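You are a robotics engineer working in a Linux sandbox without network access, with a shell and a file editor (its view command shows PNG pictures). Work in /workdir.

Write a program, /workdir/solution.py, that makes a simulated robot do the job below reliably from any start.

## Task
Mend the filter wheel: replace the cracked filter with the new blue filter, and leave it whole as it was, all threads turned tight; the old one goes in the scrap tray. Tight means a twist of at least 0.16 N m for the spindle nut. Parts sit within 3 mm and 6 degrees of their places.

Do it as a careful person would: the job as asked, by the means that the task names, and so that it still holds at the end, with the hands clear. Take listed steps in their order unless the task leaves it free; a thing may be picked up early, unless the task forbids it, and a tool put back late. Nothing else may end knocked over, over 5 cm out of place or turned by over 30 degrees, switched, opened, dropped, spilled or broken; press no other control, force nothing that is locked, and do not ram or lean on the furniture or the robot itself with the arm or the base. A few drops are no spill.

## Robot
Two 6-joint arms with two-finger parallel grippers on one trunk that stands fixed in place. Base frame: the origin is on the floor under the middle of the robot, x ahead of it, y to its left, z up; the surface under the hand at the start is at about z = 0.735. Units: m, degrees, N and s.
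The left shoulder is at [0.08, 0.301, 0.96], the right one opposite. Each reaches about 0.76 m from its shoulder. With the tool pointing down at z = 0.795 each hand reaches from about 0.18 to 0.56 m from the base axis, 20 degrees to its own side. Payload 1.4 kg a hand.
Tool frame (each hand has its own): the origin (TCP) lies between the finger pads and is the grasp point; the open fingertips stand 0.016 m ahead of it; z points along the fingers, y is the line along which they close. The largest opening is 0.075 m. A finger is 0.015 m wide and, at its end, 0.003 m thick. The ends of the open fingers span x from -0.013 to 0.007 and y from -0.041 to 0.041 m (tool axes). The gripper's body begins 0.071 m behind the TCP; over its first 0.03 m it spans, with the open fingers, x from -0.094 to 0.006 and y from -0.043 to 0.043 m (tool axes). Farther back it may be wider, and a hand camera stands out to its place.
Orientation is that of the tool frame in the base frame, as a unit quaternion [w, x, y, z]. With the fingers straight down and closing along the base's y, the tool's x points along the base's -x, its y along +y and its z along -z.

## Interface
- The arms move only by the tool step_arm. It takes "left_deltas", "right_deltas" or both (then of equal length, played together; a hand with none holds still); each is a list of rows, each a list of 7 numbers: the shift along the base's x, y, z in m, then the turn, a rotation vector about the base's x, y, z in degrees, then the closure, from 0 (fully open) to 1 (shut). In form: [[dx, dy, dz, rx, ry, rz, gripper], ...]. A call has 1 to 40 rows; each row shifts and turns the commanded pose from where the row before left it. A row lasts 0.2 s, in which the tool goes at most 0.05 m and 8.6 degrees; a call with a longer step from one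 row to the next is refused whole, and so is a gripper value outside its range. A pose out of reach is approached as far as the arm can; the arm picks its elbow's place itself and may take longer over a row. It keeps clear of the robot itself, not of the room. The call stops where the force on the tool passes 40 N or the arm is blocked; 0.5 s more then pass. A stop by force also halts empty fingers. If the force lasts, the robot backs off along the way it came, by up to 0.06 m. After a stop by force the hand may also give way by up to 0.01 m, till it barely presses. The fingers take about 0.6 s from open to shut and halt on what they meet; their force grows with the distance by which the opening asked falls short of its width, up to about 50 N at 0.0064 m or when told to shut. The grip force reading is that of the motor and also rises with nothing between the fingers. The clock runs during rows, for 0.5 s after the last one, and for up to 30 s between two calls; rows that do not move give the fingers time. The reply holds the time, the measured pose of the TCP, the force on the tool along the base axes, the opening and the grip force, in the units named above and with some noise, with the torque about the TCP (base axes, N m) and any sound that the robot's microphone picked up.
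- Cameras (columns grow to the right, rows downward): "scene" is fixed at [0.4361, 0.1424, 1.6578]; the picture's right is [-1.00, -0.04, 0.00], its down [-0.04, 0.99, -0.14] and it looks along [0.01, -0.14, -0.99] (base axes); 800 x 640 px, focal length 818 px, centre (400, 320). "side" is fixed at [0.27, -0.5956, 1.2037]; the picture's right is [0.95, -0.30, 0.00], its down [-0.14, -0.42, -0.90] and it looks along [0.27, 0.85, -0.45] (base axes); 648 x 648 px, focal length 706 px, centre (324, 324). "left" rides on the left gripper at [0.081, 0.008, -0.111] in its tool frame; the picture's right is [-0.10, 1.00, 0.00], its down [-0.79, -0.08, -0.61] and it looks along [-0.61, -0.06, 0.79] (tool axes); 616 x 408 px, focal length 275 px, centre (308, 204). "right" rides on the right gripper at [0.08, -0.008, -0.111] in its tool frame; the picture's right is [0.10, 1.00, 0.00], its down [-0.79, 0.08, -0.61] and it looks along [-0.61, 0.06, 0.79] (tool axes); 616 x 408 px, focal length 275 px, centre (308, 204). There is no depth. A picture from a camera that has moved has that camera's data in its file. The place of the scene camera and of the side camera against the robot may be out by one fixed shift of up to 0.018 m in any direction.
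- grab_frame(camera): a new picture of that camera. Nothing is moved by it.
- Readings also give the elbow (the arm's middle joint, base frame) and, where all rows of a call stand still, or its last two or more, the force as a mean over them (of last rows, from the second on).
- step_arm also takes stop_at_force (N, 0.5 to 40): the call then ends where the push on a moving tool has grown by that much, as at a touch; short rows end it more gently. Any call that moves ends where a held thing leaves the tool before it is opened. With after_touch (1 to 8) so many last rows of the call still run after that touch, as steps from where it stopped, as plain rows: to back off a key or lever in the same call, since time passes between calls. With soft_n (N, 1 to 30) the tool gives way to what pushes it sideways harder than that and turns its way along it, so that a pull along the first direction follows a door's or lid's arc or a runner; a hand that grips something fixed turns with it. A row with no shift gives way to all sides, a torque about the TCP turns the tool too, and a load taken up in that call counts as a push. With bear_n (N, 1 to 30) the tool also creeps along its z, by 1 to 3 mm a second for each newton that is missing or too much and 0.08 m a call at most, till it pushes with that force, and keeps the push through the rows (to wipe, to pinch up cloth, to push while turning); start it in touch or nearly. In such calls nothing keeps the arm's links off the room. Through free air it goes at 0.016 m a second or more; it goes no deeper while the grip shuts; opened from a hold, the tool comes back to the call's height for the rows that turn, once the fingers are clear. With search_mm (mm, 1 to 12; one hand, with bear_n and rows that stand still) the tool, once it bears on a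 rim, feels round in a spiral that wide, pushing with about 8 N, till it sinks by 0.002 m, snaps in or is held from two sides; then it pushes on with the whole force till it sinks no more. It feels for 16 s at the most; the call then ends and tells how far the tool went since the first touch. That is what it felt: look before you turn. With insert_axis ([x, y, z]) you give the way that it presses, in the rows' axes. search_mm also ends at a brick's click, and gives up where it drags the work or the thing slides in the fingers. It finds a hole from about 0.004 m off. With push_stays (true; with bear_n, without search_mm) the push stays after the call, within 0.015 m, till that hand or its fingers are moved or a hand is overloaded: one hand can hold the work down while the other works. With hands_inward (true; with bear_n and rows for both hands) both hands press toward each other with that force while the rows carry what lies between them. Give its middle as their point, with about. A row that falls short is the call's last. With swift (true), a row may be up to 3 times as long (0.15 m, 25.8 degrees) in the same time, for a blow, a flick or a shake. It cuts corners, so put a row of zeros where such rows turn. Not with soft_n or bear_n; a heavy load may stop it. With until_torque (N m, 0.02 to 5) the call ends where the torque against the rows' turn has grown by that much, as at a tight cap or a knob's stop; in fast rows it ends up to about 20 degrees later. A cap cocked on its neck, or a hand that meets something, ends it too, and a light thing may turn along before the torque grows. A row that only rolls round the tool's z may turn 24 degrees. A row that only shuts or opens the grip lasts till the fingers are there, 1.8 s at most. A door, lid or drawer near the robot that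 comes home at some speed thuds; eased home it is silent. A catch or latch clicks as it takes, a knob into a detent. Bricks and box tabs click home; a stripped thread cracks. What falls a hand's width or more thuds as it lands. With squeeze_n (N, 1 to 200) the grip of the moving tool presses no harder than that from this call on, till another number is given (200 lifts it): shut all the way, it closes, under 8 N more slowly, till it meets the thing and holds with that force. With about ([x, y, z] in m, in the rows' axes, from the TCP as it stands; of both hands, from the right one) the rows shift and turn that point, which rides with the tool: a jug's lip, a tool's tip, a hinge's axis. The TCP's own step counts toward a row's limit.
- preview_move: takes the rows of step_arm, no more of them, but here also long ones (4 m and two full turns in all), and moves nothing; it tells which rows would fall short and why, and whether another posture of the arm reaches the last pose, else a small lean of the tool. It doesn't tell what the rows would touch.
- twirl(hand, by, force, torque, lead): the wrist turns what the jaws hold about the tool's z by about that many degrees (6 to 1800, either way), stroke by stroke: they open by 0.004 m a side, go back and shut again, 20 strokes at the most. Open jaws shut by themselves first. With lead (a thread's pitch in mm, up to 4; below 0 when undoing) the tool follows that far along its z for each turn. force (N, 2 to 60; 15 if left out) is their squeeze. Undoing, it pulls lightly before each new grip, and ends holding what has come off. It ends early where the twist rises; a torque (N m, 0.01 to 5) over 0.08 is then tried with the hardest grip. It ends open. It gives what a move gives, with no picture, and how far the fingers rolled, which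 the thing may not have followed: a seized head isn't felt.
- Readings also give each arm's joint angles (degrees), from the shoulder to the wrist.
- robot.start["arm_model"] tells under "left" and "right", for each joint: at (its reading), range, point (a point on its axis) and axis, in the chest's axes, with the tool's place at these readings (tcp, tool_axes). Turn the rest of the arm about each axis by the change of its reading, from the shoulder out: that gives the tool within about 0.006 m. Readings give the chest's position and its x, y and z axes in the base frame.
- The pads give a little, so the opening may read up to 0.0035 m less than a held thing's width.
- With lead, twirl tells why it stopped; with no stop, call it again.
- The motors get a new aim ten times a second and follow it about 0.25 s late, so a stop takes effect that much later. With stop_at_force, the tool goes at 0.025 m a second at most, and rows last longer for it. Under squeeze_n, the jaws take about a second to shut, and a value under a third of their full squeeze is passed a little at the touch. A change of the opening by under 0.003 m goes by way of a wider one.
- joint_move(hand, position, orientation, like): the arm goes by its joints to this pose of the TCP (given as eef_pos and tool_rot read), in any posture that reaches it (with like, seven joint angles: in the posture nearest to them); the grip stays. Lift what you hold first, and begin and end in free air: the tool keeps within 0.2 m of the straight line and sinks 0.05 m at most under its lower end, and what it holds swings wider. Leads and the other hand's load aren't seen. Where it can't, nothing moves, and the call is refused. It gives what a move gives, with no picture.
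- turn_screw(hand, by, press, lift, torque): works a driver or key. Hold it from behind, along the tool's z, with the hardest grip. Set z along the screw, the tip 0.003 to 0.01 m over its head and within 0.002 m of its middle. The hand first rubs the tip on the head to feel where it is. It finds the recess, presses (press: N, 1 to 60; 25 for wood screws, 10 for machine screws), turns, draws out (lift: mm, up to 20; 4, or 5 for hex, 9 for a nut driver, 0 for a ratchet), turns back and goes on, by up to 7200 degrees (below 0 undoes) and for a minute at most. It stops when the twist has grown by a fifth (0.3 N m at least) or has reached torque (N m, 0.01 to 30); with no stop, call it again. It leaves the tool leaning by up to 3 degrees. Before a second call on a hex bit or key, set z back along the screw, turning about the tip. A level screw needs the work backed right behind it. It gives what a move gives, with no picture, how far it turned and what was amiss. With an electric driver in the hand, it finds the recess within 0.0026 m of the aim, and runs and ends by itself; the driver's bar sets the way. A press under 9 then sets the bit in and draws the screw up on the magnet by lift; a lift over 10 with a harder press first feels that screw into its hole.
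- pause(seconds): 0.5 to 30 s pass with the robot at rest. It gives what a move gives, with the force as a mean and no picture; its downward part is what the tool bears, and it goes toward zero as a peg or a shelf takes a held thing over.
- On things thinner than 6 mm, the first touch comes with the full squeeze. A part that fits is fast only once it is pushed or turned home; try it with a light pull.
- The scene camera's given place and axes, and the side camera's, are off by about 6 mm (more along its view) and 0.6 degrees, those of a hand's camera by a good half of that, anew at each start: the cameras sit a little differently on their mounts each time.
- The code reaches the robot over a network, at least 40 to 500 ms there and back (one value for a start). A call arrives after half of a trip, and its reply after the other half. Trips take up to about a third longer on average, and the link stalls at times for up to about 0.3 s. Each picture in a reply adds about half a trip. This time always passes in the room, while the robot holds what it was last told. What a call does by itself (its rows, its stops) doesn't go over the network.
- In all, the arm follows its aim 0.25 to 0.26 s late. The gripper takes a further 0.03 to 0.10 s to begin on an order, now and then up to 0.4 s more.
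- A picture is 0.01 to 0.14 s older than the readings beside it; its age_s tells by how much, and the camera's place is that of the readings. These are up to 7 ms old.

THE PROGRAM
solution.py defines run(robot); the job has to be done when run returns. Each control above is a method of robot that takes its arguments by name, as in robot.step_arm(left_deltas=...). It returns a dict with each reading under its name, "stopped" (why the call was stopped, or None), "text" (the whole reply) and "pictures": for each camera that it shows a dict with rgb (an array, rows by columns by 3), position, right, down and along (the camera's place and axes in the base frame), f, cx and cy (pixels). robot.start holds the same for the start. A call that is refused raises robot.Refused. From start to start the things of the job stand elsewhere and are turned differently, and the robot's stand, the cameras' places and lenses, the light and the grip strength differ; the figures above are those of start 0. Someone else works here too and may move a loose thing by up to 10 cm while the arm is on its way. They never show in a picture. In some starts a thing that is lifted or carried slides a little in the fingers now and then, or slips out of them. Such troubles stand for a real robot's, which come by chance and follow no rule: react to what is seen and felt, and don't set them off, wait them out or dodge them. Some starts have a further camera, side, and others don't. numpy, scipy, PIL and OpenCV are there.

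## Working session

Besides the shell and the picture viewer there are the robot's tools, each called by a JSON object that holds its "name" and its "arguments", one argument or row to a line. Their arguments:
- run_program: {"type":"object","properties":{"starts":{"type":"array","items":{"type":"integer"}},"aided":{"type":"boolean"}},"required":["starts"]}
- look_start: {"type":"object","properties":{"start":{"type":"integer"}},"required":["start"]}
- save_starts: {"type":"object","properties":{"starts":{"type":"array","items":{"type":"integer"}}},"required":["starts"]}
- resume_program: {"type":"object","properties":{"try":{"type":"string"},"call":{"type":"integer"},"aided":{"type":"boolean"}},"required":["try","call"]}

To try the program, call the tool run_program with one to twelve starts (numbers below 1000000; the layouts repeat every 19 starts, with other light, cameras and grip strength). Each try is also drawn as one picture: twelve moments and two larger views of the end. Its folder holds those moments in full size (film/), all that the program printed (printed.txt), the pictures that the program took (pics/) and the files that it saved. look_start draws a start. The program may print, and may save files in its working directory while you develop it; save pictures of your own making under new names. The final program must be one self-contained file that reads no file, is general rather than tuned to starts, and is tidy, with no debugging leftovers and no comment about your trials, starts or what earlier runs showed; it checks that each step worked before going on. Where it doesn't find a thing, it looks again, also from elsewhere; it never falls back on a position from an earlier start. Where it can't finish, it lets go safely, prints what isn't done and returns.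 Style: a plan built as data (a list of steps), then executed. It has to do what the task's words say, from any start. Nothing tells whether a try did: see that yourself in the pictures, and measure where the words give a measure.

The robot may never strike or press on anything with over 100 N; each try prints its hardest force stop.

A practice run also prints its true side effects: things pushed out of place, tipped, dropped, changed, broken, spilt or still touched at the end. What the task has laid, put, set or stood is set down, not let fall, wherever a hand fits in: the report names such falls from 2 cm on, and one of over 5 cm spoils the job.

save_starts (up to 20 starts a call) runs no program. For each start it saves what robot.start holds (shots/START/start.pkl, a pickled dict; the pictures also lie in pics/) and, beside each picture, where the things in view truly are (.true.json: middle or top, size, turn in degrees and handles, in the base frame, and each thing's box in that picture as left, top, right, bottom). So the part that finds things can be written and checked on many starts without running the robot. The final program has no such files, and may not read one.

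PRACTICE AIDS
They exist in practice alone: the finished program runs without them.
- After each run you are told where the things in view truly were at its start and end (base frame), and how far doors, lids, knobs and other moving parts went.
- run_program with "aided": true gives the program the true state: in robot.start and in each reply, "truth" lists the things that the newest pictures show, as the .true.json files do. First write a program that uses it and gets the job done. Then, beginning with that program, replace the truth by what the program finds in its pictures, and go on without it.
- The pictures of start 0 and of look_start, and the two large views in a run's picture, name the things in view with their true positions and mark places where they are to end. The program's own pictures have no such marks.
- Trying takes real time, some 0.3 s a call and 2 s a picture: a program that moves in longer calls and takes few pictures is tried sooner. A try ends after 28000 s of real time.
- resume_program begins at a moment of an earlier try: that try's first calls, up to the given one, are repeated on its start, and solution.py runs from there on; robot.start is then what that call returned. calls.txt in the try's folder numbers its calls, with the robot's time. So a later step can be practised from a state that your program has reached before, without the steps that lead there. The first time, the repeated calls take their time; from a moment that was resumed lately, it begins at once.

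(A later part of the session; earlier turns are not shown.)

```bash
cd /workdir && sed -n 1,400p src/h_job.py
```

```text
# ---------------------------------------------------------------- handling

LEANS = (10, 13, 16, 19, 22, 25, 29, 33, 37, 41, 45, 48, 51)
STEEPEST_AT_SEAT = 25
YAWS = np.arange(-80, 81, 10)
HOVER = 0.055
LAY_BY, HANDOVER, TURNING_SPOT = (0.36, 0.36), (0.38, -0.02), (0.34, 0.28)
TURNING_LEANS = (-30, 48)
RAKING_GRIP, RAKING_LEAN, RAKING_REACH = 48, 68, 0.76
SWEEPS = (0.07, 0.095, 0.12, 0.135)
LOOKOUTS = [("left", (0.38, 0.08, 1.0), -35, 27), ("left", (0.33, 0.26, 1.0), -10, 24),
            ("left", (0.27, 0.32, 0.98), 10, 0), ("left", (0.29, 0.08, 0.98), -45, 0),
            ("left", (0.46, 0.2, 1.0), -15, 30), ("left", (0.36, 0.44, 1.0), 15, 22),
            ("right", (0.4, -0.2, 0.98), 15, 27), ("right", (0.3, -0.2, 0.98), 15, 5),
            ("right", (0.33, -0.4, 0.98), -10, 10)]
NUDGES = MM * np.array([(0, 0), (0, 0), (1.3, 0), (-1.3, 0)])
SEATED = 2.9 * MM


def height_over(part, berth):
    return part.place[2, 3] - berth.place[2, 3]


def reluctance(part):
    """The cost of turning a part on its way; one that is not round had best keep its heading."""
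    return 3 if part.period else 0.5


class Handler:
    """Finding, picking and placing with either arm."""

    def __init__(self, robot):
        self.scene = Scene()
        self.arms = {side: Arm(robot, side) for side in ("left", "right")}
        self.cameras = [FixedCamera(robot, name) for name in ("scene", "side")
                        if name in robot.start["pictures"]]
        self.tried = []

    # ---- getting about

    def travel(self, arm, goal):
        """Up, across and down to a pose, no higher than it takes to pass over everything."""
        start, points = arm.place, hand_points(arm.opening)
        if arm.load:
            points = np.vstack([points, carry(arm.load.at.local, rim(arm.load.radius, 0, spacing=4)[0])])
        obstacles = self.scene.obstacles(arm.load) if not self.scene.module.lost else ()
        count = 2 + int(max(apart(start, goal) / 0.015, angle_between(start, goal) / 10))
        low = min(start[2, 3], goal[2, 3])
        for height in np.arange(low, low + 0.2, 0.01):
            ends = [arm.within_reach(raised(end, height - end[2, 3])) if height > end[2, 3] + 0.002 else end
                    for end in (start, goal)]
            if all(gaps(carry(tool, points), drums).min(initial=1) > 0.012
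                   for tool in between(*ends, count) for drums in obstacles):
                break
        if ends[0] is not start:
            arm.move(ends[0], 0.02)
            if arm.place[2, 3] < height - 0.008:
                raise Mishap(f"the {arm.side} hand does not get high enough to pass")
        arm.move(ends[1])
        if ends[1] is not goal:
            arm.move(goal, 0.015)

    def go_home(self, *arms):
        for arm in arms or self.arms.values():
            if norm(arm.place[:3, 3] - arm.home[:3, 3]) > 0.04:
                self.travel(arm, arm.home)

    def engage(self, side, study=True):
        """The arm of this side, ready for work, with the other one out of its way."""
        arm = self.arms[side]
        self.go_home(*(other for other in self.arms.values() if other is not arm))
        for yaw in (0, 25, -25):
            if arm.mount is None:
                arm.move(arm.home @ spun(yaw))
                arm.find_camera()
        if arm.mount is None:
            raise Mishap(f"the {side} camera does not show the fingers clearly")
        if study and not arm.aligned and not self.scene.module.lost:
            self.study_module(arm)
        return arm

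    def vantages(self, arm, spot, height, asides):
        """Poses from which the hand's camera looks down on a spot: one for each side that allows it."""
        points, drums = hand_points(FULL_OPENING), np.vstack(self.scene.obstacles())
        for aside in asides:
            yaw = heading(spot - ARM_FOOT[arm.side]) + aside
            for up, lean in product(height + np.arange(3) * 0.03, (*range(12, 46, 4), 6, 0)):
                lens = spot + turn(UP * yaw) @ ((0.03 - up) * np.tan(np.radians(lean + 21)), 0, up)
                tool = pose(tool_turn(yaw, lean), lens) @ shift(*-LENS)
                if (arm.slack(tool) > 8 and abs(yaw) < 90 and trunk_gap(tool) > 0
                        and gaps(carry(tool, points), drums).min(initial=1) > 0.015):
                    yield tool
                    break

    def study_module(self, arm):
        """Look at the module from several sides, which calibrates the arm."""
        views = []
        for tool in self.vantages(arm, self.scene.module.place[:3, 3], 0.27, (0, 35, -35, 15, -15)):
            self.travel(arm, tool)
            view = self.scene.observe(arm)
            if view.sure:
                self.scene.map_table(view)
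                views.append(view)
            if len(views) == 3:
                break
        if len(views) < 2:
            raise Mishap(f"the {arm.side} camera does not find the module")
        return views

    def pictures(self):
        """Pictures of the table, from one place after another."""
        self.go_home()
        for camera in self.cameras:
            yield self.scene.observe(camera)
        for side, at, yaw, lean in LOOKOUTS:
            arm = self.engage(side)
            arm.jaws(FULL_OPENING)
            self.travel(arm, pose(tool_turn(yaw, lean), at))
            yield self.scene.observe(arm)

    def find(self, *things):
        """Look around until none of these things is lost."""
        for thing in things:
            if thing.fallen:
                self.rescue(thing)
        pictures = self.pictures()
        while missing := [thing for thing in things if thing.lost]:
            view = next(pictures, None)
            if view is None:
                missing[0].fallen = bool(missing[0].grip)
                raise Mishap(f"the {missing[0].name} is nowhere to be seen")
            if not self.scene.module.lost:
                self.scene.map_table(view)
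                for thing in missing:
                    if thing.lost:
                        self.scene.locate(view, thing)

    def check(self, arm, thing, just_seen=False):
        """Look at a thing from where the hand is, and bring its place up to date."""
        locate = self.scene.keep_sight if just_seen else self.scene.locate
        for _ in range(2):
            if locate(self.scene.observe(arm), thing):
                return
        thing.lost = True
        raise Mishap(f"the {thing.name} is not where it was")

    # ---- choosing

    def spots(self, part, wish):
        """Free places on the table that the left hand reaches with ease, the handiest first."""
        reach = norm(BENCH[:, :2] - ARM_FOOT["left"][:2], axis=1)
        spare = self.scene.room(part) - part.radius * MM
        cost = norm(BENCH[:, :2] - wish, axis=1) + 5 * np.maximum(0.05 - spare, 0)
        cost[(spare < 0.025) | (reach < 0.24) | (reach > 0.47) | (BENCH[:, 0] < 0.3)] = np.inf
        while np.isfinite(cost.min()):
            spot = BENCH[cost.argmin()]
            yield Berth(None, pose(part.place[:3, :3] if tilt_of(part.place) < 1 else None, spot))
            cost[norm(BENCH - spot, axis=1) < 0.04] = np.inf

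    def choose(self, part, source, berth):
        """The cost and the (side, yaw, lean) of the best grip that takes a part from a place to a berth."""
        obstacles, best, least = self.scene.obstacles(part), None, np.inf
        ends = [(end.place, end.base is self.scene.module) for end in (source, berth)]
        seated = any(on_module for _, on_module in ends)
        turning = reluctance(part) * (YAWS[:, None] != YAWS)
        for side, arm in self.arms.items():
            for lean in LEANS:
                basic = lean / 8 + (1.5 if side == "right" else 0)
                if basic > least or seated and (lean > STEEPEST_AT_SEAT or side == "right"):
                    break
                take, give = ([awkwardness(arm, grasp(part, place, yaw, lean), part, obstacles,
                                           HOVER + on_module * part.lead_in * MM) for yaw in YAWS]
                              for place, on_module in ends)
                take += np.array([self.tried.count((part, side, yaw, lean)) for yaw in YAWS])
                cost = basic + np.add.outer(take, give) + turning
                if cost.min() < least:
                    least, best = cost.min(), (side, YAWS[cost.min(1).argmin()], lean)
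        return least, best

    def best_turn(self, arm, part, berths):
        """Of these berths the one that suits the hand, turned as little against the part as it can be."""
        obstacles, held, options = self.scene.obstacles(part), inv(part.at.local), []
        for berth in berths:
            step = part.period if part.period and berth.keyed else 10
            change = heading(part.place[:3, 0]) - heading(berth.place[:3, 0])
            first = step * np.round(change / step) if part.period else change
            for more in np.arange(0, 360, step):
                option = Berth(berth.base, berth.local @ spun(first + more))
                cost = awkwardness(arm, option.place @ held, part, obstacles, 0.03)
                options.append((cost + reluctance(part) * (more > 0), option))
        cost, best = min(options, key=lambda pair: pair[0], default=(np.inf, None))
        if cost > TOLERABLE * (10 if best and best.base is None else 1):
            raise Mishap(f"the {part.name} cannot be put there as it is held")
        return best

    # ---- picking

    def aim(self, arm, part, yaw, lean, leeway, just_seen):
        """The pose that grips a part, by a new picture; it must not have moved by more than the leeway."""
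        expected = part.place
        self.check(arm, part, just_seen)
        if apart(part.place, expected) > leeway or part.lying and angle_between(part.place, expected) > 15:
            raise Mishap(f"the {part.name} has moved")
        return grasp(part, part.place, yaw, lean)

    def close_in(self, arm, part, yaw, lean):
        """Bring the open fingers round a part, steering by the hand's camera."""
        arm.jaws(part.grip.opening * MM)
        yaw = yaw_of(grasp(part, part.place, yaw, lean))
        self.travel(arm, arm.within_reach(raised(grasp(part, part.place, yaw, lean), HOVER)))
        for height, leeway in ((0.03, 0.025), (0.018, 0.009), (0.007, 0.006), (0, 0.005)):
            goal = self.aim(arm, part, yaw, lean, leeway, just_seen=height < 0.01)
            arm.move(raised(goal, height), 0.008 if height > 0.01 else 0.004)
        for enough, hopeless in ((1.3, 8), (1.7, 6.5), (2.2, 4), (3.2, 0)):
            goal = self.aim(arm, part, yaw, lean, 0.008, just_seen=True)
            error = norm(goal[:3, 3] - arm.place[:3, 3]) / MM
            if error < enough:
                return
            if error > hopeless:
                break
            arm.move(between(arm.place, goal, 3)[1], 0.004)
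        raise Mishap(f"the fingers do not get round the {part.name}")

    def shut_on(self, arm, part, squeeze=None):
        arm.jaws(0, squeeze_n=squeeze or part.grip.squeeze)
        if abs(arm.opening / MM - part.grip.width) > 3:
            arm.jaws(part.grip.opening * MM)
            raise Mishap(f"the fingers did not close on the {part.name}")

    def take_hold(self, arm, part):
        """Note how the part sits in the shut fingers."""
        view = self.scene.observe(arm)
        fit = track(view, part.shape, part.place, JUST_GRIPPED, self.scene.screens(part), yaw=yaw_of(arm.place))
        part.put_at(fit.place if fit.share > 0.4 else part.place, arm)
        arm.load = part

    def pick(self, part, side, yaw, lean):
        arm = self.engage(side)
        guided = part.lead_in * MM if part.base is self.scene.module else 0
        self.tried.append((part, side, yaw, lean))
        self.close_in(arm, part, yaw, lean)
        self.shut_on(arm, part)
        self.take_hold(arm, part)
        arm.follow([arm.place] + between(arm.place, raised(arm.place, guided + 0.02), 5 + int(guided / 0.004)))
        return arm

    def mind_grip(self, arm, part, view, may_have_slid=True):
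        """Bring a held part's place in the fingers up to date; tells whether the picture shows it."""
        def merit(trial):
            moved = norm(trial.place[:3, 3] - part.place[:3, 3]) / SLID[3]
            return trial.share - 0.015 * (moved ** 2 + (angle_between(trial.place, part.place) / SLID[1]) ** 2)

        screens, yaw = self.scene.screens(part), yaw_of(arm.place)
        fit = track(view, part.shape, part.place, STEADY, screens, (3, 2, 2), yaw=yaw)
        if fit.share < 0.75 and may_have_slid:
            starts = [arm.place @ pose(turn((0, pitch, 0))) @ part.at.local for pitch in (0, -6, 6, -12, 12)]
            spins = range(-15, 16, 3) if part.period else (0,)
            slid = max((track(view, part.shape, part.place, SLID, screens, (4, 3, 2, 2), place, yaw)
                        for start in starts for place in comb(view, part.shape, start, 8 * MM, spins, screens)[:1]),
                       key=merit, default=fit)
            fit = slid if merit(slid) > fit.share + 0.12 else fit
        if fit.share > 0.45:
            part.put_at(fit.place, arm)
        return fit.share > 0.45

    # ---- placing

    def over(self, part, berth, height):
        """The tool pose that has the held part this high over a berth."""
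        return raised(berth.place, height) @ inv(part.at.local)

    def let_go(self, arm, part, berth):
        arm.load = None
        arm.jaws(part.grip.opening * MM)
        part.put_at(berth.place, berth.base)
        arm.move(raised(arm.place, 0.035), 0.007)

    def set_down(self, arm, part, berth):
        """Stand the held part on the table or in the tray."""
        self.travel(arm, self.over(part, berth, 0.045))
        self.mind_grip(arm, part, self.scene.observe(arm))
        if berth.base is self.scene.tray:
            expected = berth.place
            self.check(arm, berth.base)
            if apart(berth.place, expected) > 0.02:
                raise Mishap("the scrap tray has moved")
            berth = Berth(berth.base, inv(berth.base.place) @ pose(expected[:3, :3], berth.place[:3, 3]))
        arm.move(self.over(part, berth, 0.028), 0.008)
        for _ in range(5):
            before = height_over(part, berth)
            if arm.feel(-0.02 - before, 2.3 * MM, 4.5 * MM if 4 * MM < before < 0.024 else 2.2 * MM):
                raise Mishap(f"the {part.name} met nothing to stand on")
            if height_over(part, berth) < 2 * MM or height_over(part, berth) > before - 1.5 * MM and before < 0.024:
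                break
        if height_over(part, berth) > 0.012:
            self.scene.bare &= norm(BENCH - berth.place[:3, 3], axis=1) > 0.03
            raise Mishap(f"something is in the way under the {part.name}")
        self.let_go(arm, part, berth)

    def line_up(self, arm, part, berth, level, nudge):
        """Steer the held part by the hand's camera to a level over its seat."""
        aside, misses = pose(at=turn(UP * yaw_of(arm.place)) @ (*nudge, 0)), 0
        for _ in range(7):
            view = self.scene.observe(arm)
            if not (self.mind_grip(arm, part, view) and view.sure):
                misses += 1
                if misses > 2:
                    raise Mishap(f"the {part.name} or its seat does not show as it should")
            goal = aside @ self.over(part, berth, level)
            above = arm.place[2, 3] - goal[2, 3]
            if apart(goal, arm.place) < 0.6 * MM and above < 2.5 * MM:
                return
            arm.move(raised(goal, above / 3 if above > 6 * MM else 0), 0.005)

    def sink(self, arm, part, berth):
        """Lower the held part as far as it goes; tells whether that is its seat."""
        for _ in range(5):
            arm.feel(-0.005 - height_over(part, berth), stride=2.3 * MM)
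            if height_over(part, berth) < 1.8 * MM or not arm.jiggle(levelled(part.place, TABLE)):
                break
        shows = self.mind_grip(arm, part, self.scene.observe(arm), may_have_slid=False)
        return shows and height_over(part, berth) < SEATED

    def insert(self, arm, part, berth):
        """Lower the held part into or onto its seat in the module."""
        level = (part.lead_in + 3.5) * MM
        self.travel(arm, self.over(part, berth, level + 0.025))
        for nudge in NUDGES:
            self.line_up(arm, part, berth, level, nudge)
            if self.sink(arm, part, berth):
                return self.let_go(arm, part, berth)
            arm.move(raised(arm.place, level + 0.015 - height_over(part, berth)), 0.004)
        raise Mishap(f"the {part.name} does not go onto its seat")

    def transfer(self, part, berths, choice):
        arm = part.base if isinstance(part.base, Arm) else self.pick(part, *choice)
        berth = self.best_turn(arm, part, berths)
        (self.insert if berth.base is self.scene.module else self.set_down)(arm, part, berth)
        self.check(arm, part)

    def routes(self, part, berths):
        """Ways to these berths as (cost, first berth, grip): with one grip, then by way of a spot
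        where the part is set down and gripped anew."""
        for berth in berths:
            cost, grip = self.choose(part, part.at, berth)
            yield cost, berth, grip
        for spot in islice(self.spots(part, HANDOVER), 5):
            cost, grip = self.choose(part, part.at, spot)
            if cost < TOLERABLE:
                yield cost + 20 + min(self.choose(part, spot, berth)[0] for berth in berths), spot, grip

    def bring(self, part, berths):
        """Take a part to one of these berths: by the first route that is clear, else by the least tight."""
        if not berths:
            raise Mishap(f"there is no room for the {part.name}")
        if isinstance(part.base, Arm):
            return self.transfer(part, berths, None)
        for _ in range(4):
            least, stop, grip = TOLERABLE, None, None
            for route in self.routes(part, berths):
                least, stop, grip = min((least, stop, grip), route, key=lambda option: option[0])
                if least < CLASH:
                    break
            if stop is None:
                self.rake(part)
                continue
            self.transfer(part, [stop], grip)
            if any(stop is berth for berth in berths):
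                return
        raise Mishap(f"no grip takes the {part.name} to its place")

    # ---- parts out of reach

    def sweeps(self, arm, cover, part):
        """Ways to sweep a part nearer with the cover held on edge: the hand's path, and where the part ends."""
        edge = carry(cover.at.local, rim(cover.radius, 4, spacing=4)[0])
        points, obstacles = np.vstack([hand_points(arm.opening), edge]), self.scene.obstacles(part)
        out = unit((part.place[:3, 3] - ARM_FOOT[arm.side]) * (1, 1, 0))
        for roll in (90, -90):
            hand = pose(tool_turn(heading(out), RAKING_LEAN)) @ spun(roll)
            way = unit((hand @ cover.at.local)[:3, 2] * (1, 1, 0))
            along, aside = unit(out - way * (out @ way)), unit(way - out * (out @ way))
            blade = min(carry(hand, edge), key=lambda point: point[2])
            beside = part.place[:3, 3] - blade - way * part.radius * MM - 0.022 * aside + 4 * MM * UP
            starts = [pose(at=beside - along * short * MM) @ hand for short in range(25)]
            for start, length in product([tool for tool in starts if arm.slack(tool) > 5][:1], SWEEPS):
                path = between(start, pose(at=0.03 * aside) @ start, 8)
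                path = [start] + path + between(path[-1], pose(at=length * way) @ path[-1], 24)
                if all(gaps(carry(tool, points), drums).min(initial=1) > least
                       for tool in path[::4] for drums, least in zip(obstacles, (0.008, -0.002))):
                    yield path, Berth(None, pose(at=length * way) @ part.place)

    def rake(self, part):
        """Draw a part that no grip reaches towards the left arm, with the wheel cover."""
        cover, arm = self.scene.things["wheel cover"], self.arms["left"]
        if part is cover or part.base or cover.base or apart(part.place, pose(at=ARM_FOOT["left"])) > RAKING_REACH:
            raise Mishap(f"the {part.name} is out of reach")
        self.find(cover)
```

```bash
cd /workdir && sed -n 400,670p src/h_job.py; cat src/a_geom.py; cat x_drop.py; cat t14.py
```

```text
        self.find(cover)
        obstacles, rest = self.scene.obstacles(cover), cover.at
        yaw = min(YAWS, key=lambda yaw: awkwardness(arm, grasp(cover, rest.place, yaw, RAKING_GRIP), cover,
                                                    obstacles, HOVER))
        self.pick(cover, "left", yaw, RAKING_GRIP)
        path, end = min(self.sweeps(arm, cover, part), default=(None, None),
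                        key=lambda sweep: self.choose(part, sweep[1], sweep[1])[0])
        if path is None:
            raise Mishap(f"there is no room to rake the {part.name} in")
        self.travel(arm, raised(path[0], 0.03))
        arm.move(raised(path[0], 0.014), 0.004)
        if arm.feel(-0.03, limit=3 * MM):
            raise Mishap("the wheel cover met no table")
        arm.follow([raised(path[0], -4 * MM)] + path + path[-2:-7:-1])
        part.put_at(end.place)
        self.set_down(arm, cover, self.best_turn(arm, cover, [rest]))
        part.lost = True
        self.find(part)

    # ---- fallen parts

    def suspects(self, part):
        """Spots, with a span, where a fallen part may be: new marks on the table, the module, the tray."""
        scene = self.scene
        for index, view in enumerate(self.pictures(), 1):
            if scene.locate_seated(view, part) if part.at else False:
                return
            yield from ((spot, 0.02) for spot in likely_spots(view, part, 8) if scene.is_new(spot, part))
            if index == len(self.cameras):
                quarters = carry(scene.module.place, [(0.043 * x, 0.043 * y, 0.04) for x, y in CORNERS])
                yield from ((spot, 0.05) for spot in (*quarters, scene.tray.place[:3, 3]))

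    def examine(self, part, spot, span=0.01):
        """Look for a fallen part about a spot, closely and from two sides; tells whether it is there."""
        for side, arm in self.arms.items():
            tools, views = list(islice(self.vantages(arm, spot, 0.16, (30, -30, 0, 55, -55)), 2)), []
            for tool in tools if len(tools) == 2 else ():
                self.engage(side).jaws(FULL_OPENING)
                self.travel(arm, tool)
                views.append(self.scene.observe(arm))
            if views:
                return self.scene.identify(views, part, spot, span)
        return False

    def track_down(self, part):
        part.rest_in(part.postures[0])
        visited = []
        for spot, span in self.suspects(part):
            if all(norm(spot - old) > 0.02 for old in visited) and self.examine(part, spot, span):
                break
            visited.append(spot)
        if part.lost:
            raise Mishap(f"the fallen {part.name} is nowhere to be seen")

    def turning_place(self, part):
        """A berth and a yaw at which the left hand can lean both ways; where the part rests, if that will do."""
        arm, obstacles = self.arms["left"], self.scene.obstacles(part)
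        options = [(part.at, yaw) for yaw in YAWS if part.place[2, 3] < TABLE + 0.008 and part.base is None]
        options += [(Berth(None, pose(turn(UP * yaw), spot.place[:3, 3]), keyed=True), yaw)
                    for spot in islice(self.spots(part, TURNING_SPOT), 12) for yaw in YAWS]
        costs = [8 * (berth is not part.at) + sum(
            awkwardness(arm, grasp(part, berth.place, yaw, lean), part, obstacles, HOVER) for lean in TURNING_LEANS)
            for berth, yaw in options]
        if min(costs, default=np.inf) > CLASH:
            raise Mishap(f"there is no room to turn the {part.name} over")
        return options[np.argmin(costs)]

    def tip_over(self, part, yaw, posture):
        """Give a tumbled part a quarter turn, gripped with the hand leaning one way, and set down leaning the other."""
        if not part.lying:
            part.put_at(pose(turn(UP * yaw), part.place[:3, 3]))
        foot, yaw = levelled(part.place, TABLE)[:3, 3], yaw_of(grasp(part, part.place, yaw, 0))
        first, second = sorted(TURNING_LEANS, reverse=bool(abs(wrap(heading(part.place[:3, 0]) - yaw)) > 90))
        arm = self.pick(part, "left", yaw, first)
        part.put_at(part.place @ part.posture.rest @ inv(posture.rest), arm)
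        part.rest_in(posture)
        self.set_down(arm, part, Berth(None, pose(tool_turn(yaw, second) @ part.at.local[:3, :3], foot)))

    def rescue(self, part):
        """Find a fallen part and stand it upright on the table, unless it has dropped onto its seat."""
        for _ in range(7):
            if part.lost:
                self.track_down(part)
            if part.base is self.scene.module or part.upright and part.place[2, 3] < TABLE + 0.008:
                part.fallen = False
                return
            if part.upright:
                self.bring(part, list(islice(self.spots(part, LAY_BY), 3)))
                continue
            berth, yaw = self.turning_place(part)
            if berth is part.at:
                self.tip_over(part, yaw, part.postures[part.postures.index(part.posture) - 1])
            else:
                self.bring(part, [berth])
            self.examine(part, part.place[:3, 3])
        raise Mishap(f"the {part.name} does not come to stand upright")


# ---------------------------------------------------------------- the job

STROKES = ((120, 16), (90, 25), (60, 51))      # degrees, and the steepest lean for them
NUT_SQUEEZE = 35
SNUG_TWIST, TIGHT_TWIST, AMPLE_TWIST = 0.14, 0.25, 0.31      # N m as read, with the wrist's friction
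ATTEMPTS = 8


class Job(Handler):

    def survey(self, *things):
        scene = self.scene
        self.find(scene.module)
        strength = [[] for _ in SLOTS]
        for view in self.study_module(self.engage("left", study=False)) if scene.slot is None else ():
            glasses = np.c_[SLOTS, np.full(len(SLOTS), 55)] * MM
            covered = hidden(glasses, carry(inv(scene.module.place), view.eye), [drum(29, 60, 108)])
            for slot in np.flatnonzero(~covered):
                strength[slot].append(glass_colour(view, carry(scene.module.place, glasses[slot])))
        if scene.slot is None:
            strength = [max((value for value in seen if value is not None), default=1) for seen in strength]
            if min(strength) > 0.25:
                raise Mishap("no filter looks cracked")
            scene.assume_whole(int(np.argmin(strength)))
        self.find(*things)

    def stance(self, arm, nut):
        """The middle yaw, the lean and the length of the strokes that the hand can make."""
        for stroke, steepest in STROKES:
            yaw = np.clip(heading(nut.place[:3, 3] - ARM_FOOT[arm.side]), stroke / 2 - 76, 76 - stroke / 2)
            for lean in LEANS[:LEANS.index(steepest) + 1]:
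                if all(arm.slack(raised(grasp(nut, nut.place, yaw + aside, lean), height)) > 8
                       for aside in (-stroke / 2, 0, stroke / 2) for height in (0, 0.03)):
                    return yaw, lean, stroke
        raise Mishap("the nut is out of reach")

    def strokes(self, arm, nut, way):
        """Grip the nut anew for one stroke after another, and yield the stroke's angle;
        `way` is +1 to undo, -1 to do up."""
        yaw, lean, stroke = self.stance(arm, nut)
        yaw -= way * stroke / 2
        self.close_in(arm, nut, yaw, lean)
        for _ in range(int(1.7 * 360 * THREAD / PITCH / stroke)):
            self.shut_on(arm, nut, NUT_SQUEEZE)
            yield way * stroke
            arm.jaws(nut.grip.opening * MM)
            arm.circle(nut.place, yaw - yaw_of(arm.place))
            for _ in range(3):
                self.check(arm, nut)
                goal = grasp(nut, nut.place, yaw, lean)
                error = norm(goal[:3, 3] - arm.place[:3, 3])
                arm.move(goal, 0.004)
                if error < 2 * MM:
                    break

    def unscrew(self, nut):
        self.find(nut)
        if nut.base is not self.scene.module:
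            return
        arm = self.engage("left")
        for stroke in self.strokes(arm, nut, 1):
            arm.circle(nut.place, stroke, PITCH)
            if height_over(nut, self.scene.seat_of(nut)) > -2 * MM:
                foot, start = nut.place, arm.place
                if arm.feel(0.010, limit=3 * MM):
                    nut.put_at(raised(foot, arm.place[2, 3] - start[2, 3]), arm)
                    arm.load = nut
                    return arm.move(raised(arm.place, 0.02), 0.005)
        raise Mishap("the nut does not come off")

    def set_aside(self, part):
        self.find(part)
        if part.base is not None:
            self.bring(part, list(islice(self.spots(part, LAY_BY), 3)))

    def scrap(self, part):
        tray = self.scene.tray
        self.find(tray, part)
        if part.base is not tray:
            self.bring(part, [Berth(tray, shift(z=0.004))])
        if part.base is not tray:
            raise Mishap(f"the {part.name} is not in the tray")

    def fit(self, part):
        self.find(part)
        seat = self.scene.seat_of(part)
        if part.base is not seat.base or height_over(part, seat) > SEATED:
            self.bring(part, [seat])
        if height_over(part, seat) > SEATED:
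            raise Mishap(f"the {part.name} stands proud of its seat")

    def wring(self, arm, nut):
        """Turn the nut on in small steps with the hardest grip; tells whether it got tight."""
        arm.jaws(0, squeeze_n=60)
        twists, held = [], 0
        while held < AMPLE_TWIST and len(twists) < 16:
            arm.circle(nut.place, -2.5)
            twists.append(arm.twist)
            held = max(held, sum(twists[-3:]) / 3)
        return held > TIGHT_TWIST

    def tighten(self, nut):
        self.fit(nut)
        arm, snug = self.engage("left"), False
        for stroke in self.strokes(arm, nut, -1):
            low = height_over(nut, self.scene.seat_of(nut)) < 1.3 * MM - THREAD
            if not (snug and low):
                arm.follow([arm.place, raised(arm.place, -1 * MM)])
                arm.circle(nut.place, stroke, PITCH, 4 if low else 7.5, until_torque=SNUG_TWIST)
                snug = bool(arm.stopped) or arm.twist > SNUG_TWIST
            elif snug := self.wring(arm, nut):
                arm.jaws(nut.grip.opening * MM)
                return arm.move(raised(arm.place, 0.04), 0.008)
        raise Mishap("the nut does not get tight")

    def withdraw(self):
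        self.go_home()

    def recover(self):
        """After a mishap: hands up, and whatever they hold onto the table."""
        for arm in self.arms.values():
            if arm.place[2, 3] < TABLE + 0.15:
                if not arm.load:
                    arm.jaws(max(arm.opening + 0.008, 0.034))
                arm.move(raised(arm.place, min(0.07, TABLE + 0.16 - arm.place[2, 3])), 0.005)
            if arm.load:
                self.bring(arm.load, list(islice(self.spots(arm.load, HANDOVER), 4)))

    def perform(self, action, *names):
        """Carry out one step of the plan, with further attempts; tells whether it worked."""
        self.tried.clear()
        for attempt in range(ATTEMPTS):
            try:
                if attempt:
                    self.recover()
                action(self, *(self.scene.things[name] for name in names))
                return True
            except Mishap as mishap:
                print(f"{describe(action, *names)}: {mishap}")
        return False


PLAN = [
    (Job.survey, "scrap tray", "new filter"),
    (Job.unscrew, "spindle nut"),
    (Job.set_aside, "spindle nut"),
    (Job.set_aside, "belt pulley"),
    (Job.set_aside, "wheel cover"),
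    (Job.set_aside, "baffle ring"),
    (Job.scrap, "cracked filter"),
    (Job.fit, "new filter"),
    (Job.fit, "baffle ring"),
    (Job.fit, "wheel cover"),
    (Job.fit, "belt pulley"),
    (Job.fit, "spindle nut"),
    (Job.tighten, "spindle nut"),
    (Job.withdraw,),
]


def describe(action, *names):
    return f"{action.__name__.replace('_', ' ')} {', '.join(names)}".strip()


def run(robot):
    job = Job(robot)
    for index, step in enumerate(PLAN):
        if not job.perform(*step):
            job.perform(Job.recover)
            job.perform(Job.withdraw)
            print("Not done:", "; ".join(describe(*left) for left in PLAN[index:]))
            return
    print("Done.")
from dataclasses import dataclass
from functools import cached_property
from itertools import islice, product

import cv2
import numpy as np
from scipy.optimize import linprog
from scipy.spatial.transform import Rotation

inv = np.linalg.inv
norm = np.linalg.norm
MM = 0.001
UP = np.array([0.0, 0.0, 1.0])
TABLE = 0.735
CELL = 0.01
GRID = np.mgrid[0.12:0.92:CELL, -0.56:0.68:CELL]
BENCH = np.c_[GRID.reshape(2, -1).T, np.full(GRID[0].size, TABLE)]


# ---------------------------------------------------------------- poses

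def pose(rot=None, at=(0, 0, 0)):
    matrix = np.eye(4)
    if rot is not None:
        matrix[:3, :3] = rot
    matrix[:3, 3] = at
    return matrix


def turn(vector):
    """Rotation matrix of a rotation vector in degrees."""
    return Rotation.from_rotvec(np.array(vector, float), degrees=True).as_matrix()


def turn_of(rot):
    return Rotation.from_matrix(rot).as_rotvec(degrees=True)


def spun(degrees):
    return pose(turn(UP * degrees))


def shift(x=0.0, y=0.0, z=0.0):
    return pose(at=(x, y, z))


def raised(frame, height):
    return shift(z=height) @ frame


def levelled(frame, z):
    """The same spot and heading, upright at height z."""
    return pose(turn(UP * heading(frame[:3, 0])), (*frame[:2, 3], z))


def between(start, end, count):
    """`count` evenly spaced poses that lead from `start` to `end`."""
    spin, way = turn_of(end[:3, :3] @ start[:3, :3].T), end[:3, 3] - start[:3, 3]
    return [pose(turn(spin * share) @ start[:3, :3], start[:3, 3] + way * share)
            for share in np.arange(1, count + 1) / count]


def apart(one, other):
    """Level distance between two poses."""
    return norm(one[:2, 3] - other[:2, 3])


def angle_between(one, other):
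    return norm(turn_of(one[:3, :3] @ other[:3, :3].T))


def tilt_of(frame):
    return np.degrees(np.arccos(np.clip(frame[2, 2], -1, 1)))


def carry(frame, points):
    return np.asarray(points) @ frame[:3, :3].T + frame[:3, 3]


def heading(vector):
    return np.degrees(np.arctan2(vector[1], vector[0]))


def wrap(degrees, period=360.0):
    return (degrees + period / 2) % period - period / 2


def unit(vectors):
    return vectors / np.maximum(norm(vectors, axis=-1, keepdims=True), 1e-12)


def tool_turn(yaw, lean):
    """Fingers down, leaning out by `lean` towards the heading `yaw`."""
    return turn(UP * yaw) @ turn([0, -lean, 0]) @ np.diag([-1.0, 1.0, -1.0])


def yaw_of(tool):
    return heading(np.cross(tool[:3, 1], UP))


# dev: let held parts fall in mid-carry
import zlib
DROPS={}
def plan_drops(robot):
    rng=np.random.default_rng(zlib.crc32(np.asarray(robot.start['pictures']['scene']['rgb']).tobytes()))
    for step in rng.choice(DROP_STEPS,DROP_COUNT,replace=False): DROPS[int(step)]=rng.uniform(.15,.95)
    log('DROPS',DROPS)
DROP_STEPS=[2,3,4,5,6,7,8,9,10,11];DROP_COUNT=3
_move=Arm.move
def move(s,goal,pace=0.025,**k):
    if not DEV.get('planned'): DEV['planned']=True;plan_drops(s.robot)
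    if s.load and DEV.get('step') in DROPS and sys._getframe(1).f_code.co_name=='travel' and apart(goal,s.place)>.05:
        share=DROPS.pop(DEV['step']);part=s.load
        _move(s,between(s.place,goal,100)[int(share*100)],pace)
        print('DROP',part.name,'at',(part.place[:3,3]-(0,0,TABLE))*1e3,'rel',_rel(part.place))
        d=unit(goal[:3,3]-s.place[:3,3])*.012;w=1-(part.grip.width+7)*MM/FULL_OPENING
        s.robot.step_arm(**{s.side+'_deltas':[[*map(float,d),0,0,0,float(w)]]*3})
        s.send([np.zeros(6)]*5)
    _move(s,goal,pace,**k)
Arm.move=move
_rescue=Handler.rescue
def rescue(s,part):
    try: _rescue(s,part)
    finally: print('rescue ends',part.name,part.lost,part.at and (part.place[:3,3]-(0,0,TABLE))*1e3,getattr(part.base,'name',None),truth_of(part))
Handler.rescue=rescue
def truth_of(part):
    return [(t['centre'],t['tilt']) for t in DEV['truth'] if part.name.split()[-1] in t['name'] and 'module' not in t['name'] and (t['tilt']>8 or norm(np.array(t['centre'][:2])-part.place[:2,3])<.03)]
from lib import *
import time
from multiprocessing import Pool
C=pickle.load(open('idcases.pkl','rb'))
def scene_of(s):
    sc=Scene();sc.slot=s['slot'];sc.module.body=open_module(sc.slot)
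    for k,(p,base,lost) in s['places'].items():
        t=sc.things[k];t.put_at(p,sc.things.get(base) if base in('module','scrap tray') else None);t.lost=lost or base in('left','right')
    return sc
def one(i):
    c=C[i];sc=scene_of(c['shots'][1]);part=sc.things[c['name']];part.lost=True;part.fallen=True
    views=[view_of(s) for s in c['shots']];t=time.time();ok=sc.identify(views,part,c['spot'],c['span'])
    r=f"{i} {c['run']} {c['name'][:9]} was {c['res']} now {ok and part.postures.index(part.posture)}"
    if ok: r+=f" z{(part.place[2,3]-TABLE)*1e3:.1f} tilt{tilt_of(part.place):.0f}"
    return r+f" {[(round((t['centre'][2]-TABLE)*1e3),t['tilt']) for t in c['truth']][:1]} {time.time()-t:.0f}s",ok or c['res']!='False'
if __name__=='__main__':
    idx=list(map(int,sys.argv[1].split(','))) if len(sys.argv)>1 else range(len(C))
    with Pool(2) as p:
        for r,show in p.imap(one,idx):
            if show or len(sys.argv)>1: print(r,flush=True)
```

```bash
cd /workdir && cat t20.py; cat lib.py; cat ed.py; cat t15.py; sed -n 1,122p src/dev.py
```

```text
from lib import *
ims=[]
for a in sys.argv[1:]:
    run,name,idx=a.split(':');S=shots(run)
    for i in map(int,idx.split(',')):
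        s=S[i];v=view_of(s);T=make_things()[name];p=S[i+1]['places'][name][0];u=v.project(p[:3,3]+UP*.012)
        k=int(os.environ.get('K',2));ims.append(draw(v,[v.project(carry(p,T.postures[k].shape.outline(v,p)[0]))],(u[0]-55,u[1]-55,u[0]+55,u[1]+55),2.8,f"{i} z{(p[2,3]-TABLE)*1e3:.0f}"))
cv2.imwrite('v/a.png',montage(ims,5))
import pickle,glob,sys,os
for _f in sorted(glob.glob('/workdir/src/[a-z]_*.py')): exec(open(_f).read())
from mont import montage
np.set_printoptions(precision=2,suppress=True,linewidth=200)
def shots(run): return pickle.load(open(sorted(glob.glob('/workdir/runs/'+run+'*'))[0]+'/shots.pkl','rb'))
def view_of(s):
    g=s['given'];c=s['centre']+.5
    rgb=s['rgb'] if isinstance(s['rgb'],np.ndarray) else cv2.imdecode(np.frombuffer(s['rgb'],np.uint8),1)
    v=View(dict(right=g[:3,0],down=g[:3,1],along=g[:3,2],position=g[:3,3],rgb=rgb,f=s['f'],cx=c[0],cy=c[1]),s['camera']);v.fingers=s['fingers'] if isinstance(s['fingers'],np.ndarray) else cv2.imdecode(np.frombuffer(s['fingers'],np.uint8),0);v.tool=s.get('tool');return v
def draw(v,sets,box=None,z=3,label=''):
    x0,y0,x1,y1=box or (0,0,*v.rgb.shape[1::-1]);x0,y0=max(0,int(x0)),max(0,int(y0))
    i=v.rgb[y0:int(y1),x0:int(x1),::-1];i=(255*(i/255.)**0.7).astype(np.uint8);i=cv2.resize(i,None,fx=z,fy=z,interpolation=cv2.INTER_CUBIC)
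    for P,col in zip(sets,[(0,255,0),(0,255,255),(255,0,255),(0,0,255)]*9):
        for u in P: cv2.circle(i,tuple(np.round((u-[x0,y0]+.5)*z-.5).astype(int).tolist()),1,col,-1)
    cv2.putText(i,label,(4,18),0,.6,(0,255,255),2);return i
def adjust(build,P,prior,obs,rounds=(3,3,2,2,2,2),verbose=True):
    """P: dict mm; prior: dict sigma mm (default 1); obs: list of dict(v,place,spread,others,kind)"""
    names=list(P);P0=dict(P);P=dict(P)
    for o in obs:o['guess']=o['place'].copy()
    for reach in rounds:
        H=np.diag([prior.get(n,1.)**-2. for n in names]);g=H@np.array([P[n]-P0[n] for n in names])
        for o in obs:
            v=o['v'];mk=lambda Q:build({k:x*MM for k,x in Q.items()},o.get('kind'))
            sh=mk(P);f=track(v,sh,o['guess'],o['spread'],o.get('others',()),reaches=(reach,reach,2),start=o['place']);o['place']=pl=f.place;o['fit']=f;o['shape']=sh
            pts,tg,seen=sh.seen(v,pl,o.get('others',()));pts,tg=pts[seen],tg[seen];eye=carry(inv(pl),v.eye)
            U=v.project(carry(pl,pts));N=v.normals(carry(pl,pts),tg@pl[:3,:3].T);off,st=v.edges(U,N,reach)
            w=np.clip((st-3)/12,0,1)/(1+(off/(.2*reach))**2)/.4**2
            A=[]
            for n in names:
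                q=mk({**P,n:P[n]+1e-4}).contour(eye)[0]
                A.append(((v.project(carry(pl,q[seen]))-U)*N).sum(1)/1e-4 if len(q)==len(seen) else 0*off)
            A=np.array(A).T
            B=np.array([((v.project(carry(nudged(pl,p),pts))-U)*N).sum(1)/p.sum() for p in np.diag([1e-3]*3+[1e-6]*3)]).T
            BB=inv(B.T@(w[:,None]*B)+np.diag(np.array(o['spread'],float)**-2));AB=A.T@(w[:,None]*B)
            H+=A.T@(w[:,None]*A)-AB@BB@AB.T;g+=A.T@(w*-off)
        d=-np.linalg.solve(H,g)
        if verbose>1: print(d)
        for n,x in zip(names,d):P[n]+=x
    if verbose:
        print(' '.join(f"{n}={P[n]:.2f}({s:.2f})" for n,s in zip(names,np.sqrt(np.diag(inv(H))))));print('shares',np.array([o['fit'].share for o in obs]))
    return P
def sheet(obs,half=None,z=3,cols=4):
    ims=[]
    for o in obs:
        U=o['v'].project(carry(o['place'],o['shape'].outline(o['v'],o['place'],o.get('others',()))[0]));c=(U.max(0)+U.min(0))/2
        ims.append(draw(o['v'],[U],(c[0]-half,c[1]-half,c[0]+half,c[1]+half),z,f"{o['fit'].share:.2f}"))
    cv2.imwrite('/workdir/v/a.png',montage(ims,cols))
def true_module(S):
    """precise true module pose from the rounded centres of things on it"""
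    T=[s['truth'] for s in S if sum(t['name']=='baffle ring' for t in s['truth'])>=5][0];M=[t for t in T if t['name']=='filter module'][0]
    P=np.array([t['centre'][:2] for t in T if t['name']=='baffle ring']);best=None
    for yaw in np.arange(-.5,.51,.05)+M['yaw']:
        Q=np.array(SLOTS)*MM@turn(UP*yaw)[:2,:2].T
        for dx in np.arange(-.5,.51,.05)*MM:
            for dy in np.arange(-.5,.51,.05)*MM:
                c=np.array(M['centre'][:2])+(dx,dy);D=P[:,None]-(Q+c);e=D[np.arange(len(P)),norm(D,axis=2).argmin(1)]
                if abs(e).max()<=.5001*MM: best=(best or [])+[(yaw,*c)]
    y,a,b=np.mean(best,0);return pose(turn(UP*y),(a,b,TABLE))
def true_place(s,name,TM,height):
    mod,near=s['places']['module'][0],s['places'][name][0]
    if abs(wrap(heading(mod[:3,0])-heading(TM[:3,0])))>90: TM=TM@spun(180)
    W=mod@inv(TM);T=[t for t in s['truth'] if name.split()[-1] in t['name'] and t['name']!='filter module']
    if not T: return None,None
    t=min(T,key=lambda t:norm(carry(W,t['centre'])-near[:3,3]))
    return pose(turn(UP*heading(near[:3,0])),carry(W,t['centre'])-UP*height*MM/2),t
def sub(path,a,b):
    path='/workdir/src/'+path;s=open(path).read();assert s.count(a)==1,(path,a,s.count(a));open(path,'w').write(s.replace(a,b))
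def cut(path,start,end,new):
    path='/workdir/src/'+path;s=open(path).read();assert s.count(start)==1,(start,s.count(start));i=s.index(start);j=s.index(end,i+len(start)) if end else len(s);open(path,'w').write(s[:i]+new+s[j:])
from t14 import *
def merits(i):
    c=C[i];sc=scene_of(c['shots'][1]);part=sc.things[c['name']];part.lost=True
    views=[view_of(s) for s in c['shots']];spot,span=c['spot'],c['span']
    line, screens = np.arange(-span, span + MM, 0.02), sc.screens(part)
    perches = np.array([sc.perch(part, spot + (x, y, 0)) for x, y in product(line, line)]);B={}
    for posture, guess in (guess for view in views for guess in hunt(view, part, perches, 0.014, screens)):
        fits = [track(view, posture.shape, slide(view, posture.shape, guess, 7 * MM, screens)[1], FALLEN, screens) for view in views]
        m=sum(fit.count for fit in fits) / (15 + sum(fit.count / max(fit.share, 0.01) for fit in fits));k=part.postures.index(posture)
        if m>B.get(k,(0,))[0]: B[k]=(m,fits,guess)
    T=c['truth'][:1]
    return f"{i} {c['name'][:6]} T{T[0]['tilt'] if T else '?'} "+' | '.join(f"{k}: {m:.2f} n{[f.count for f in fits]} z{[round((f.place-g)[2,3]*1e3) for f in fits]} t{[round(tilt_of(f.place)) for f in fits]} d{apart(fits[0].place,fits[1].place)*1e3:.0f}" for k,(m,fits,g) in sorted(B.items()))
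if __name__=='__main__':
    with Pool(2) as p:
        for r in p.imap(merits,map(int,sys.argv[1].split(','))): print(r,flush=True)


# ================================================================ development harness
import pickle, time, sys, os
np.set_printoptions(precision=2,suppress=True,linewidth=220)
LOG=open('log.txt','w'); SHOTS=[]; DEV=dict(n=0,truth=[],job=None,clock=0)
def log(*a): print(*a,file=LOG,flush=True)
class Count:
    def __init__(s,robot): s._r=robot;s.start=robot.start;s.Refused=robot.Refused
    def __getattr__(s,k):
        if k.startswith('_'): raise AttributeError(k)
        f=getattr(s._r,k)
        def g(**kw):
            DEV['n']+=1;r=f(**kw);DEV['reply']=r;DEV['clock']=r.get('clock',DEV['clock'])
            if k=='grab_frame': DEV['truth']=r.get('truth',[])
            return r
        return g
def _rel(p):
    m=DEV['job'].scene.module
    return (p[:3,3]-(m.place[:3,3] if m.at else 0))*1e3
_send=Arm.send
def send(s,rows,**k):
    before=s.place
    try: _send(s,rows,**k)
    finally:
        r=DEV['reply'];who=sys._getframe(1)
        while who.f_code.co_name in('follow','move','send','circle'): who=who.f_back
        extra=''.join(' | '+l for l in r['text'].split('\n') if l and not l.startswith(('left_','right_','chest','clock','left joint','right joint')))
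        log(f"{DEV['n']:4d} t{DEV['clock']:.0f} {s.side[0]} {who.f_code.co_name} n{len(rows)} cmd{np.sum(rows,0)[:3]*1e3} got{(s.place-before)[:3,3]*1e3} at{_rel(s.place)} y{yaw_of(s.place):.0f} l{180-tilt_of(s.place):.0f} F{np.array(r[s.side+'_wrist_force'])} Mz{s.twist:.2f} w{s.opening*1e3:.1f}"+(f" STOP {s.stopped}" if s.stopped else '')+extra[:200])
Arm.send=send
_track=track;FITS=[]
def track(view,shape,guess,spread,others=(),*a,**k):
    f=_track(view,shape,guess,spread,others,*a,**k)
    view.fits=getattr(view,'fits',[])+[(shape,f,others,view.camera)]
    who=sys._getframe(1).f_code.co_name
    if who in('<genexpr>','find_near','<listcomp>','identify') or DEV.get('quiet'): view.fits.pop()
    elif who!='search': log(f"       fit {who} share{f.share:.2f} n{f.count} d{(f.place-guess)[:3,3]*1e3} turn{turn_of(f.place[:3,:3]@guess[:3,:3].T)}")
    return f
_search=search
def search(view,thing,*a,**k):
    n=len(getattr(view,'fits',[]));f=_search(view,thing,*a,**k);tried=getattr(view,'fits',[])[n:]
    if f: log(f"       {thing.name} share{f.share:.2f} n{f.count} tries{len(tried)}"+(f" d{(f.place-thing.place)[:3,3]*1e3} turn{turn_of(f.place[:3,:3]@thing.place[:3,:3].T)}" if thing.at else f" at{f.place[:3,3]}"))
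    else: log(f"       {thing.name} NOT FOUND {[round(float(t[1].share),2) for t in tried][:8]}")
    if tried: view.fits=view.fits[:n]+[tried[-1] if f else max(tried,key=lambda t:t[1].share)]
    return f
_near=find_near
def find_near(view,shape,place,spread,others):
    f=_near(view,shape,place,spread,others)
    if f: view.fits=view.fits+[(shape,f,others,view.camera)];log(f"       near share{f.share:.2f} n{f.count} d{(f.place-place)[:3,3]*1e3} turn{turn_of(f.place[:3,:3]@place[:3,:3].T)}")
    else: log('       near NONE')
    return f
_observe=Scene.observe
def flush():
    v=DEV.pop('view',None)
    if v is None: return
    marks=[];c=v.camera
    for shape,f,others,cam in getattr(v,'fits',[]):
        v.camera=cam;marks.append(v.project(carry(f.place,shape.outline(v,f.place,others)[0])).astype(np.float32))
    v.camera=c
    SHOTS.append(dict(v.meta,rgb=cv2.imencode('.png',v.rgb)[1].tobytes(),camera=c,given=v.given,fingers=cv2.imencode('.png',v.fingers)[1].tobytes(),f=v.focal,centre=v.centre,marks=marks,sure=v.sure))
def observe(s,camera):
    flush();who=sys._getframe(1)
    if who.f_code.co_name in('check',): who=who.f_back
    name=getattr(camera,'side',None) or camera.name
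    log(f"{DEV['n']+1:4d} look#{len(SHOTS)} {name} {who.f_code.co_name}")
    v=_observe(s,camera);DEV['view']=v
    v.meta=dict(tag=f"{name[0]}:{who.f_code.co_name}",call=DEV['n'],truth=DEV['truth'],step=DEV.get('step'),slot=s.slot,tool=getattr(camera,'place',None),opening=getattr(camera,'opening',0),
        places={k:(t.place,getattr(t.base,'name',None) or getattr(t.base,'side',None),t.lost) for k,t in s.things.items() if t.at})
    load=getattr(camera,'load',None);M=[t for t in DEV['truth'] if t['name']=='filter module']
    if load and M:
        c=carry(load.place,(0,0,load.height*MM/2))-s.module.place[:3,3]
        T=[t for t in DEV['truth'] if load.name.split()[-1] in t['name'] and t['name']!='filter module']
        R=turn(UP*wrap(heading(s.module.place[:3,0])-M[0]['yaw'],180))
        E=[(c-R@(np.array(t['centre'])-(*M[0]['centre'][:2],TABLE)),t) for t in T]
        if E: e,t=min(E,key=lambda e:norm(e[0]));log(f"       belief-truth {t['name']} {e*1e3} tilt{t['tilt']}/{tilt_of(load.place):.1f}")
    return v
Scene.observe=observe
_choose=Handler.choose
def choose(s,part,source,berth):
    t=time.time();c=_choose(s,part,source,berth);log(f"       choose {part.name} {source.place[:2,3]}->{berth.place[:2,3]}: {c} {time.time()-t:.1f}s");return c
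Handler.choose=choose
class Saver(pickle.Pickler):
    def persistent_id(s,o):
        if isinstance(o,Count): return ('robot',)
        if isinstance(o,type) and o.__name__ in('Job','Scene','Arm','FixedCamera','Calibration','Thing','Berth','Grip','Shape','Posture','Tumbled'): return ('cls',o.__name__)
        if callable(o) and getattr(o,'__name__','') in('<lambda>','grooved','wide_below'): return ('none',)
def save_state(job,index):
    with open(f'state_{index}.pkl','wb') as f: Saver(f).dump((job,DEV['n']))
def load_state(path,robot):
    class L(pickle.Unpickler):
        def persistent_load(s,p): return robot if p[0]=='robot' else globals()[p[1]] if p[0]=='cls' else None
    job,DEV['n']=L(open(path,'rb')).load()
    for k,new in make_things().items():
        old=job.scene.things[k];i=old.postures.index(old.posture) if hasattr(old,'postures') else 0;old.__dict__.update({a:b for a,b in new.__dict__.items() if a not in('at','lost','fallen')});old.rest_in(old.postures[i])
    job.tried=[]
    if job.scene.slot is not None: job.scene.module.body=open_module(job.scene.slot)
    return job
_print=print
def print(*a,**k):
    _print(*a,**k)
    if 'file' not in k: log('PRINT',*a)
ATTEMPTS=5
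def run(robot):
    robot=Count(robot);t0=time.time()
    job=DEV['job']=load_state(f'/workdir/runs/{RESUME[0]}/state_{RESUME[1]}.pkl',robot) if RESUME else Job(robot)
    try:
        for index,step in list(enumerate(PLAN))[RESUME[1] if RESUME else 0:UNTIL]:
            DEV['step']=index;save_state(job,index);log(f"STEP {index} {describe(*step)} call {DEV['n']} real {time.time()-t0:.0f}s")
            if not job.perform(*step):
                job.perform(Job.recover);job.perform(Job.withdraw);print('Not done from',describe(*step));return
        save_state(job,UNTIL or len(PLAN));log(f"STEP end call {DEV['n']}")
        if 'extra' in globals(): extra(job)
        print(f"Done t={DEV['clock']:.0f} calls={DEV['n']} pics={len(SHOTS)}")
    finally:
        flush();pickle.dump(SHOTS,open('shots.pkl','wb'))
_identify=Scene.identify
def identify(s,views,part,spot,span):
    t=time.time();n=len(getattr(views[-1],'fits',[]));DEV['quiet']=True;ok=_identify(s,views,part,spot,span);DEV['quiet']=False
    v=views[-1];v.fits=getattr(v,'fits',[])[:n]+([(part.shape,Fit(part.place,1,1,None),(),v.camera)] if ok else [])
    log(f"       identify {part.name} at{spot*1e3} span{span}: {ok and part.postures.index(part.posture)} {ok and (part.place[:3,3]-spot)*1e3} heading{ok and heading(part.place[:3,0]):.0f} {time.time()-t:.1f}s")
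    return ok
Scene.identify=identify
```

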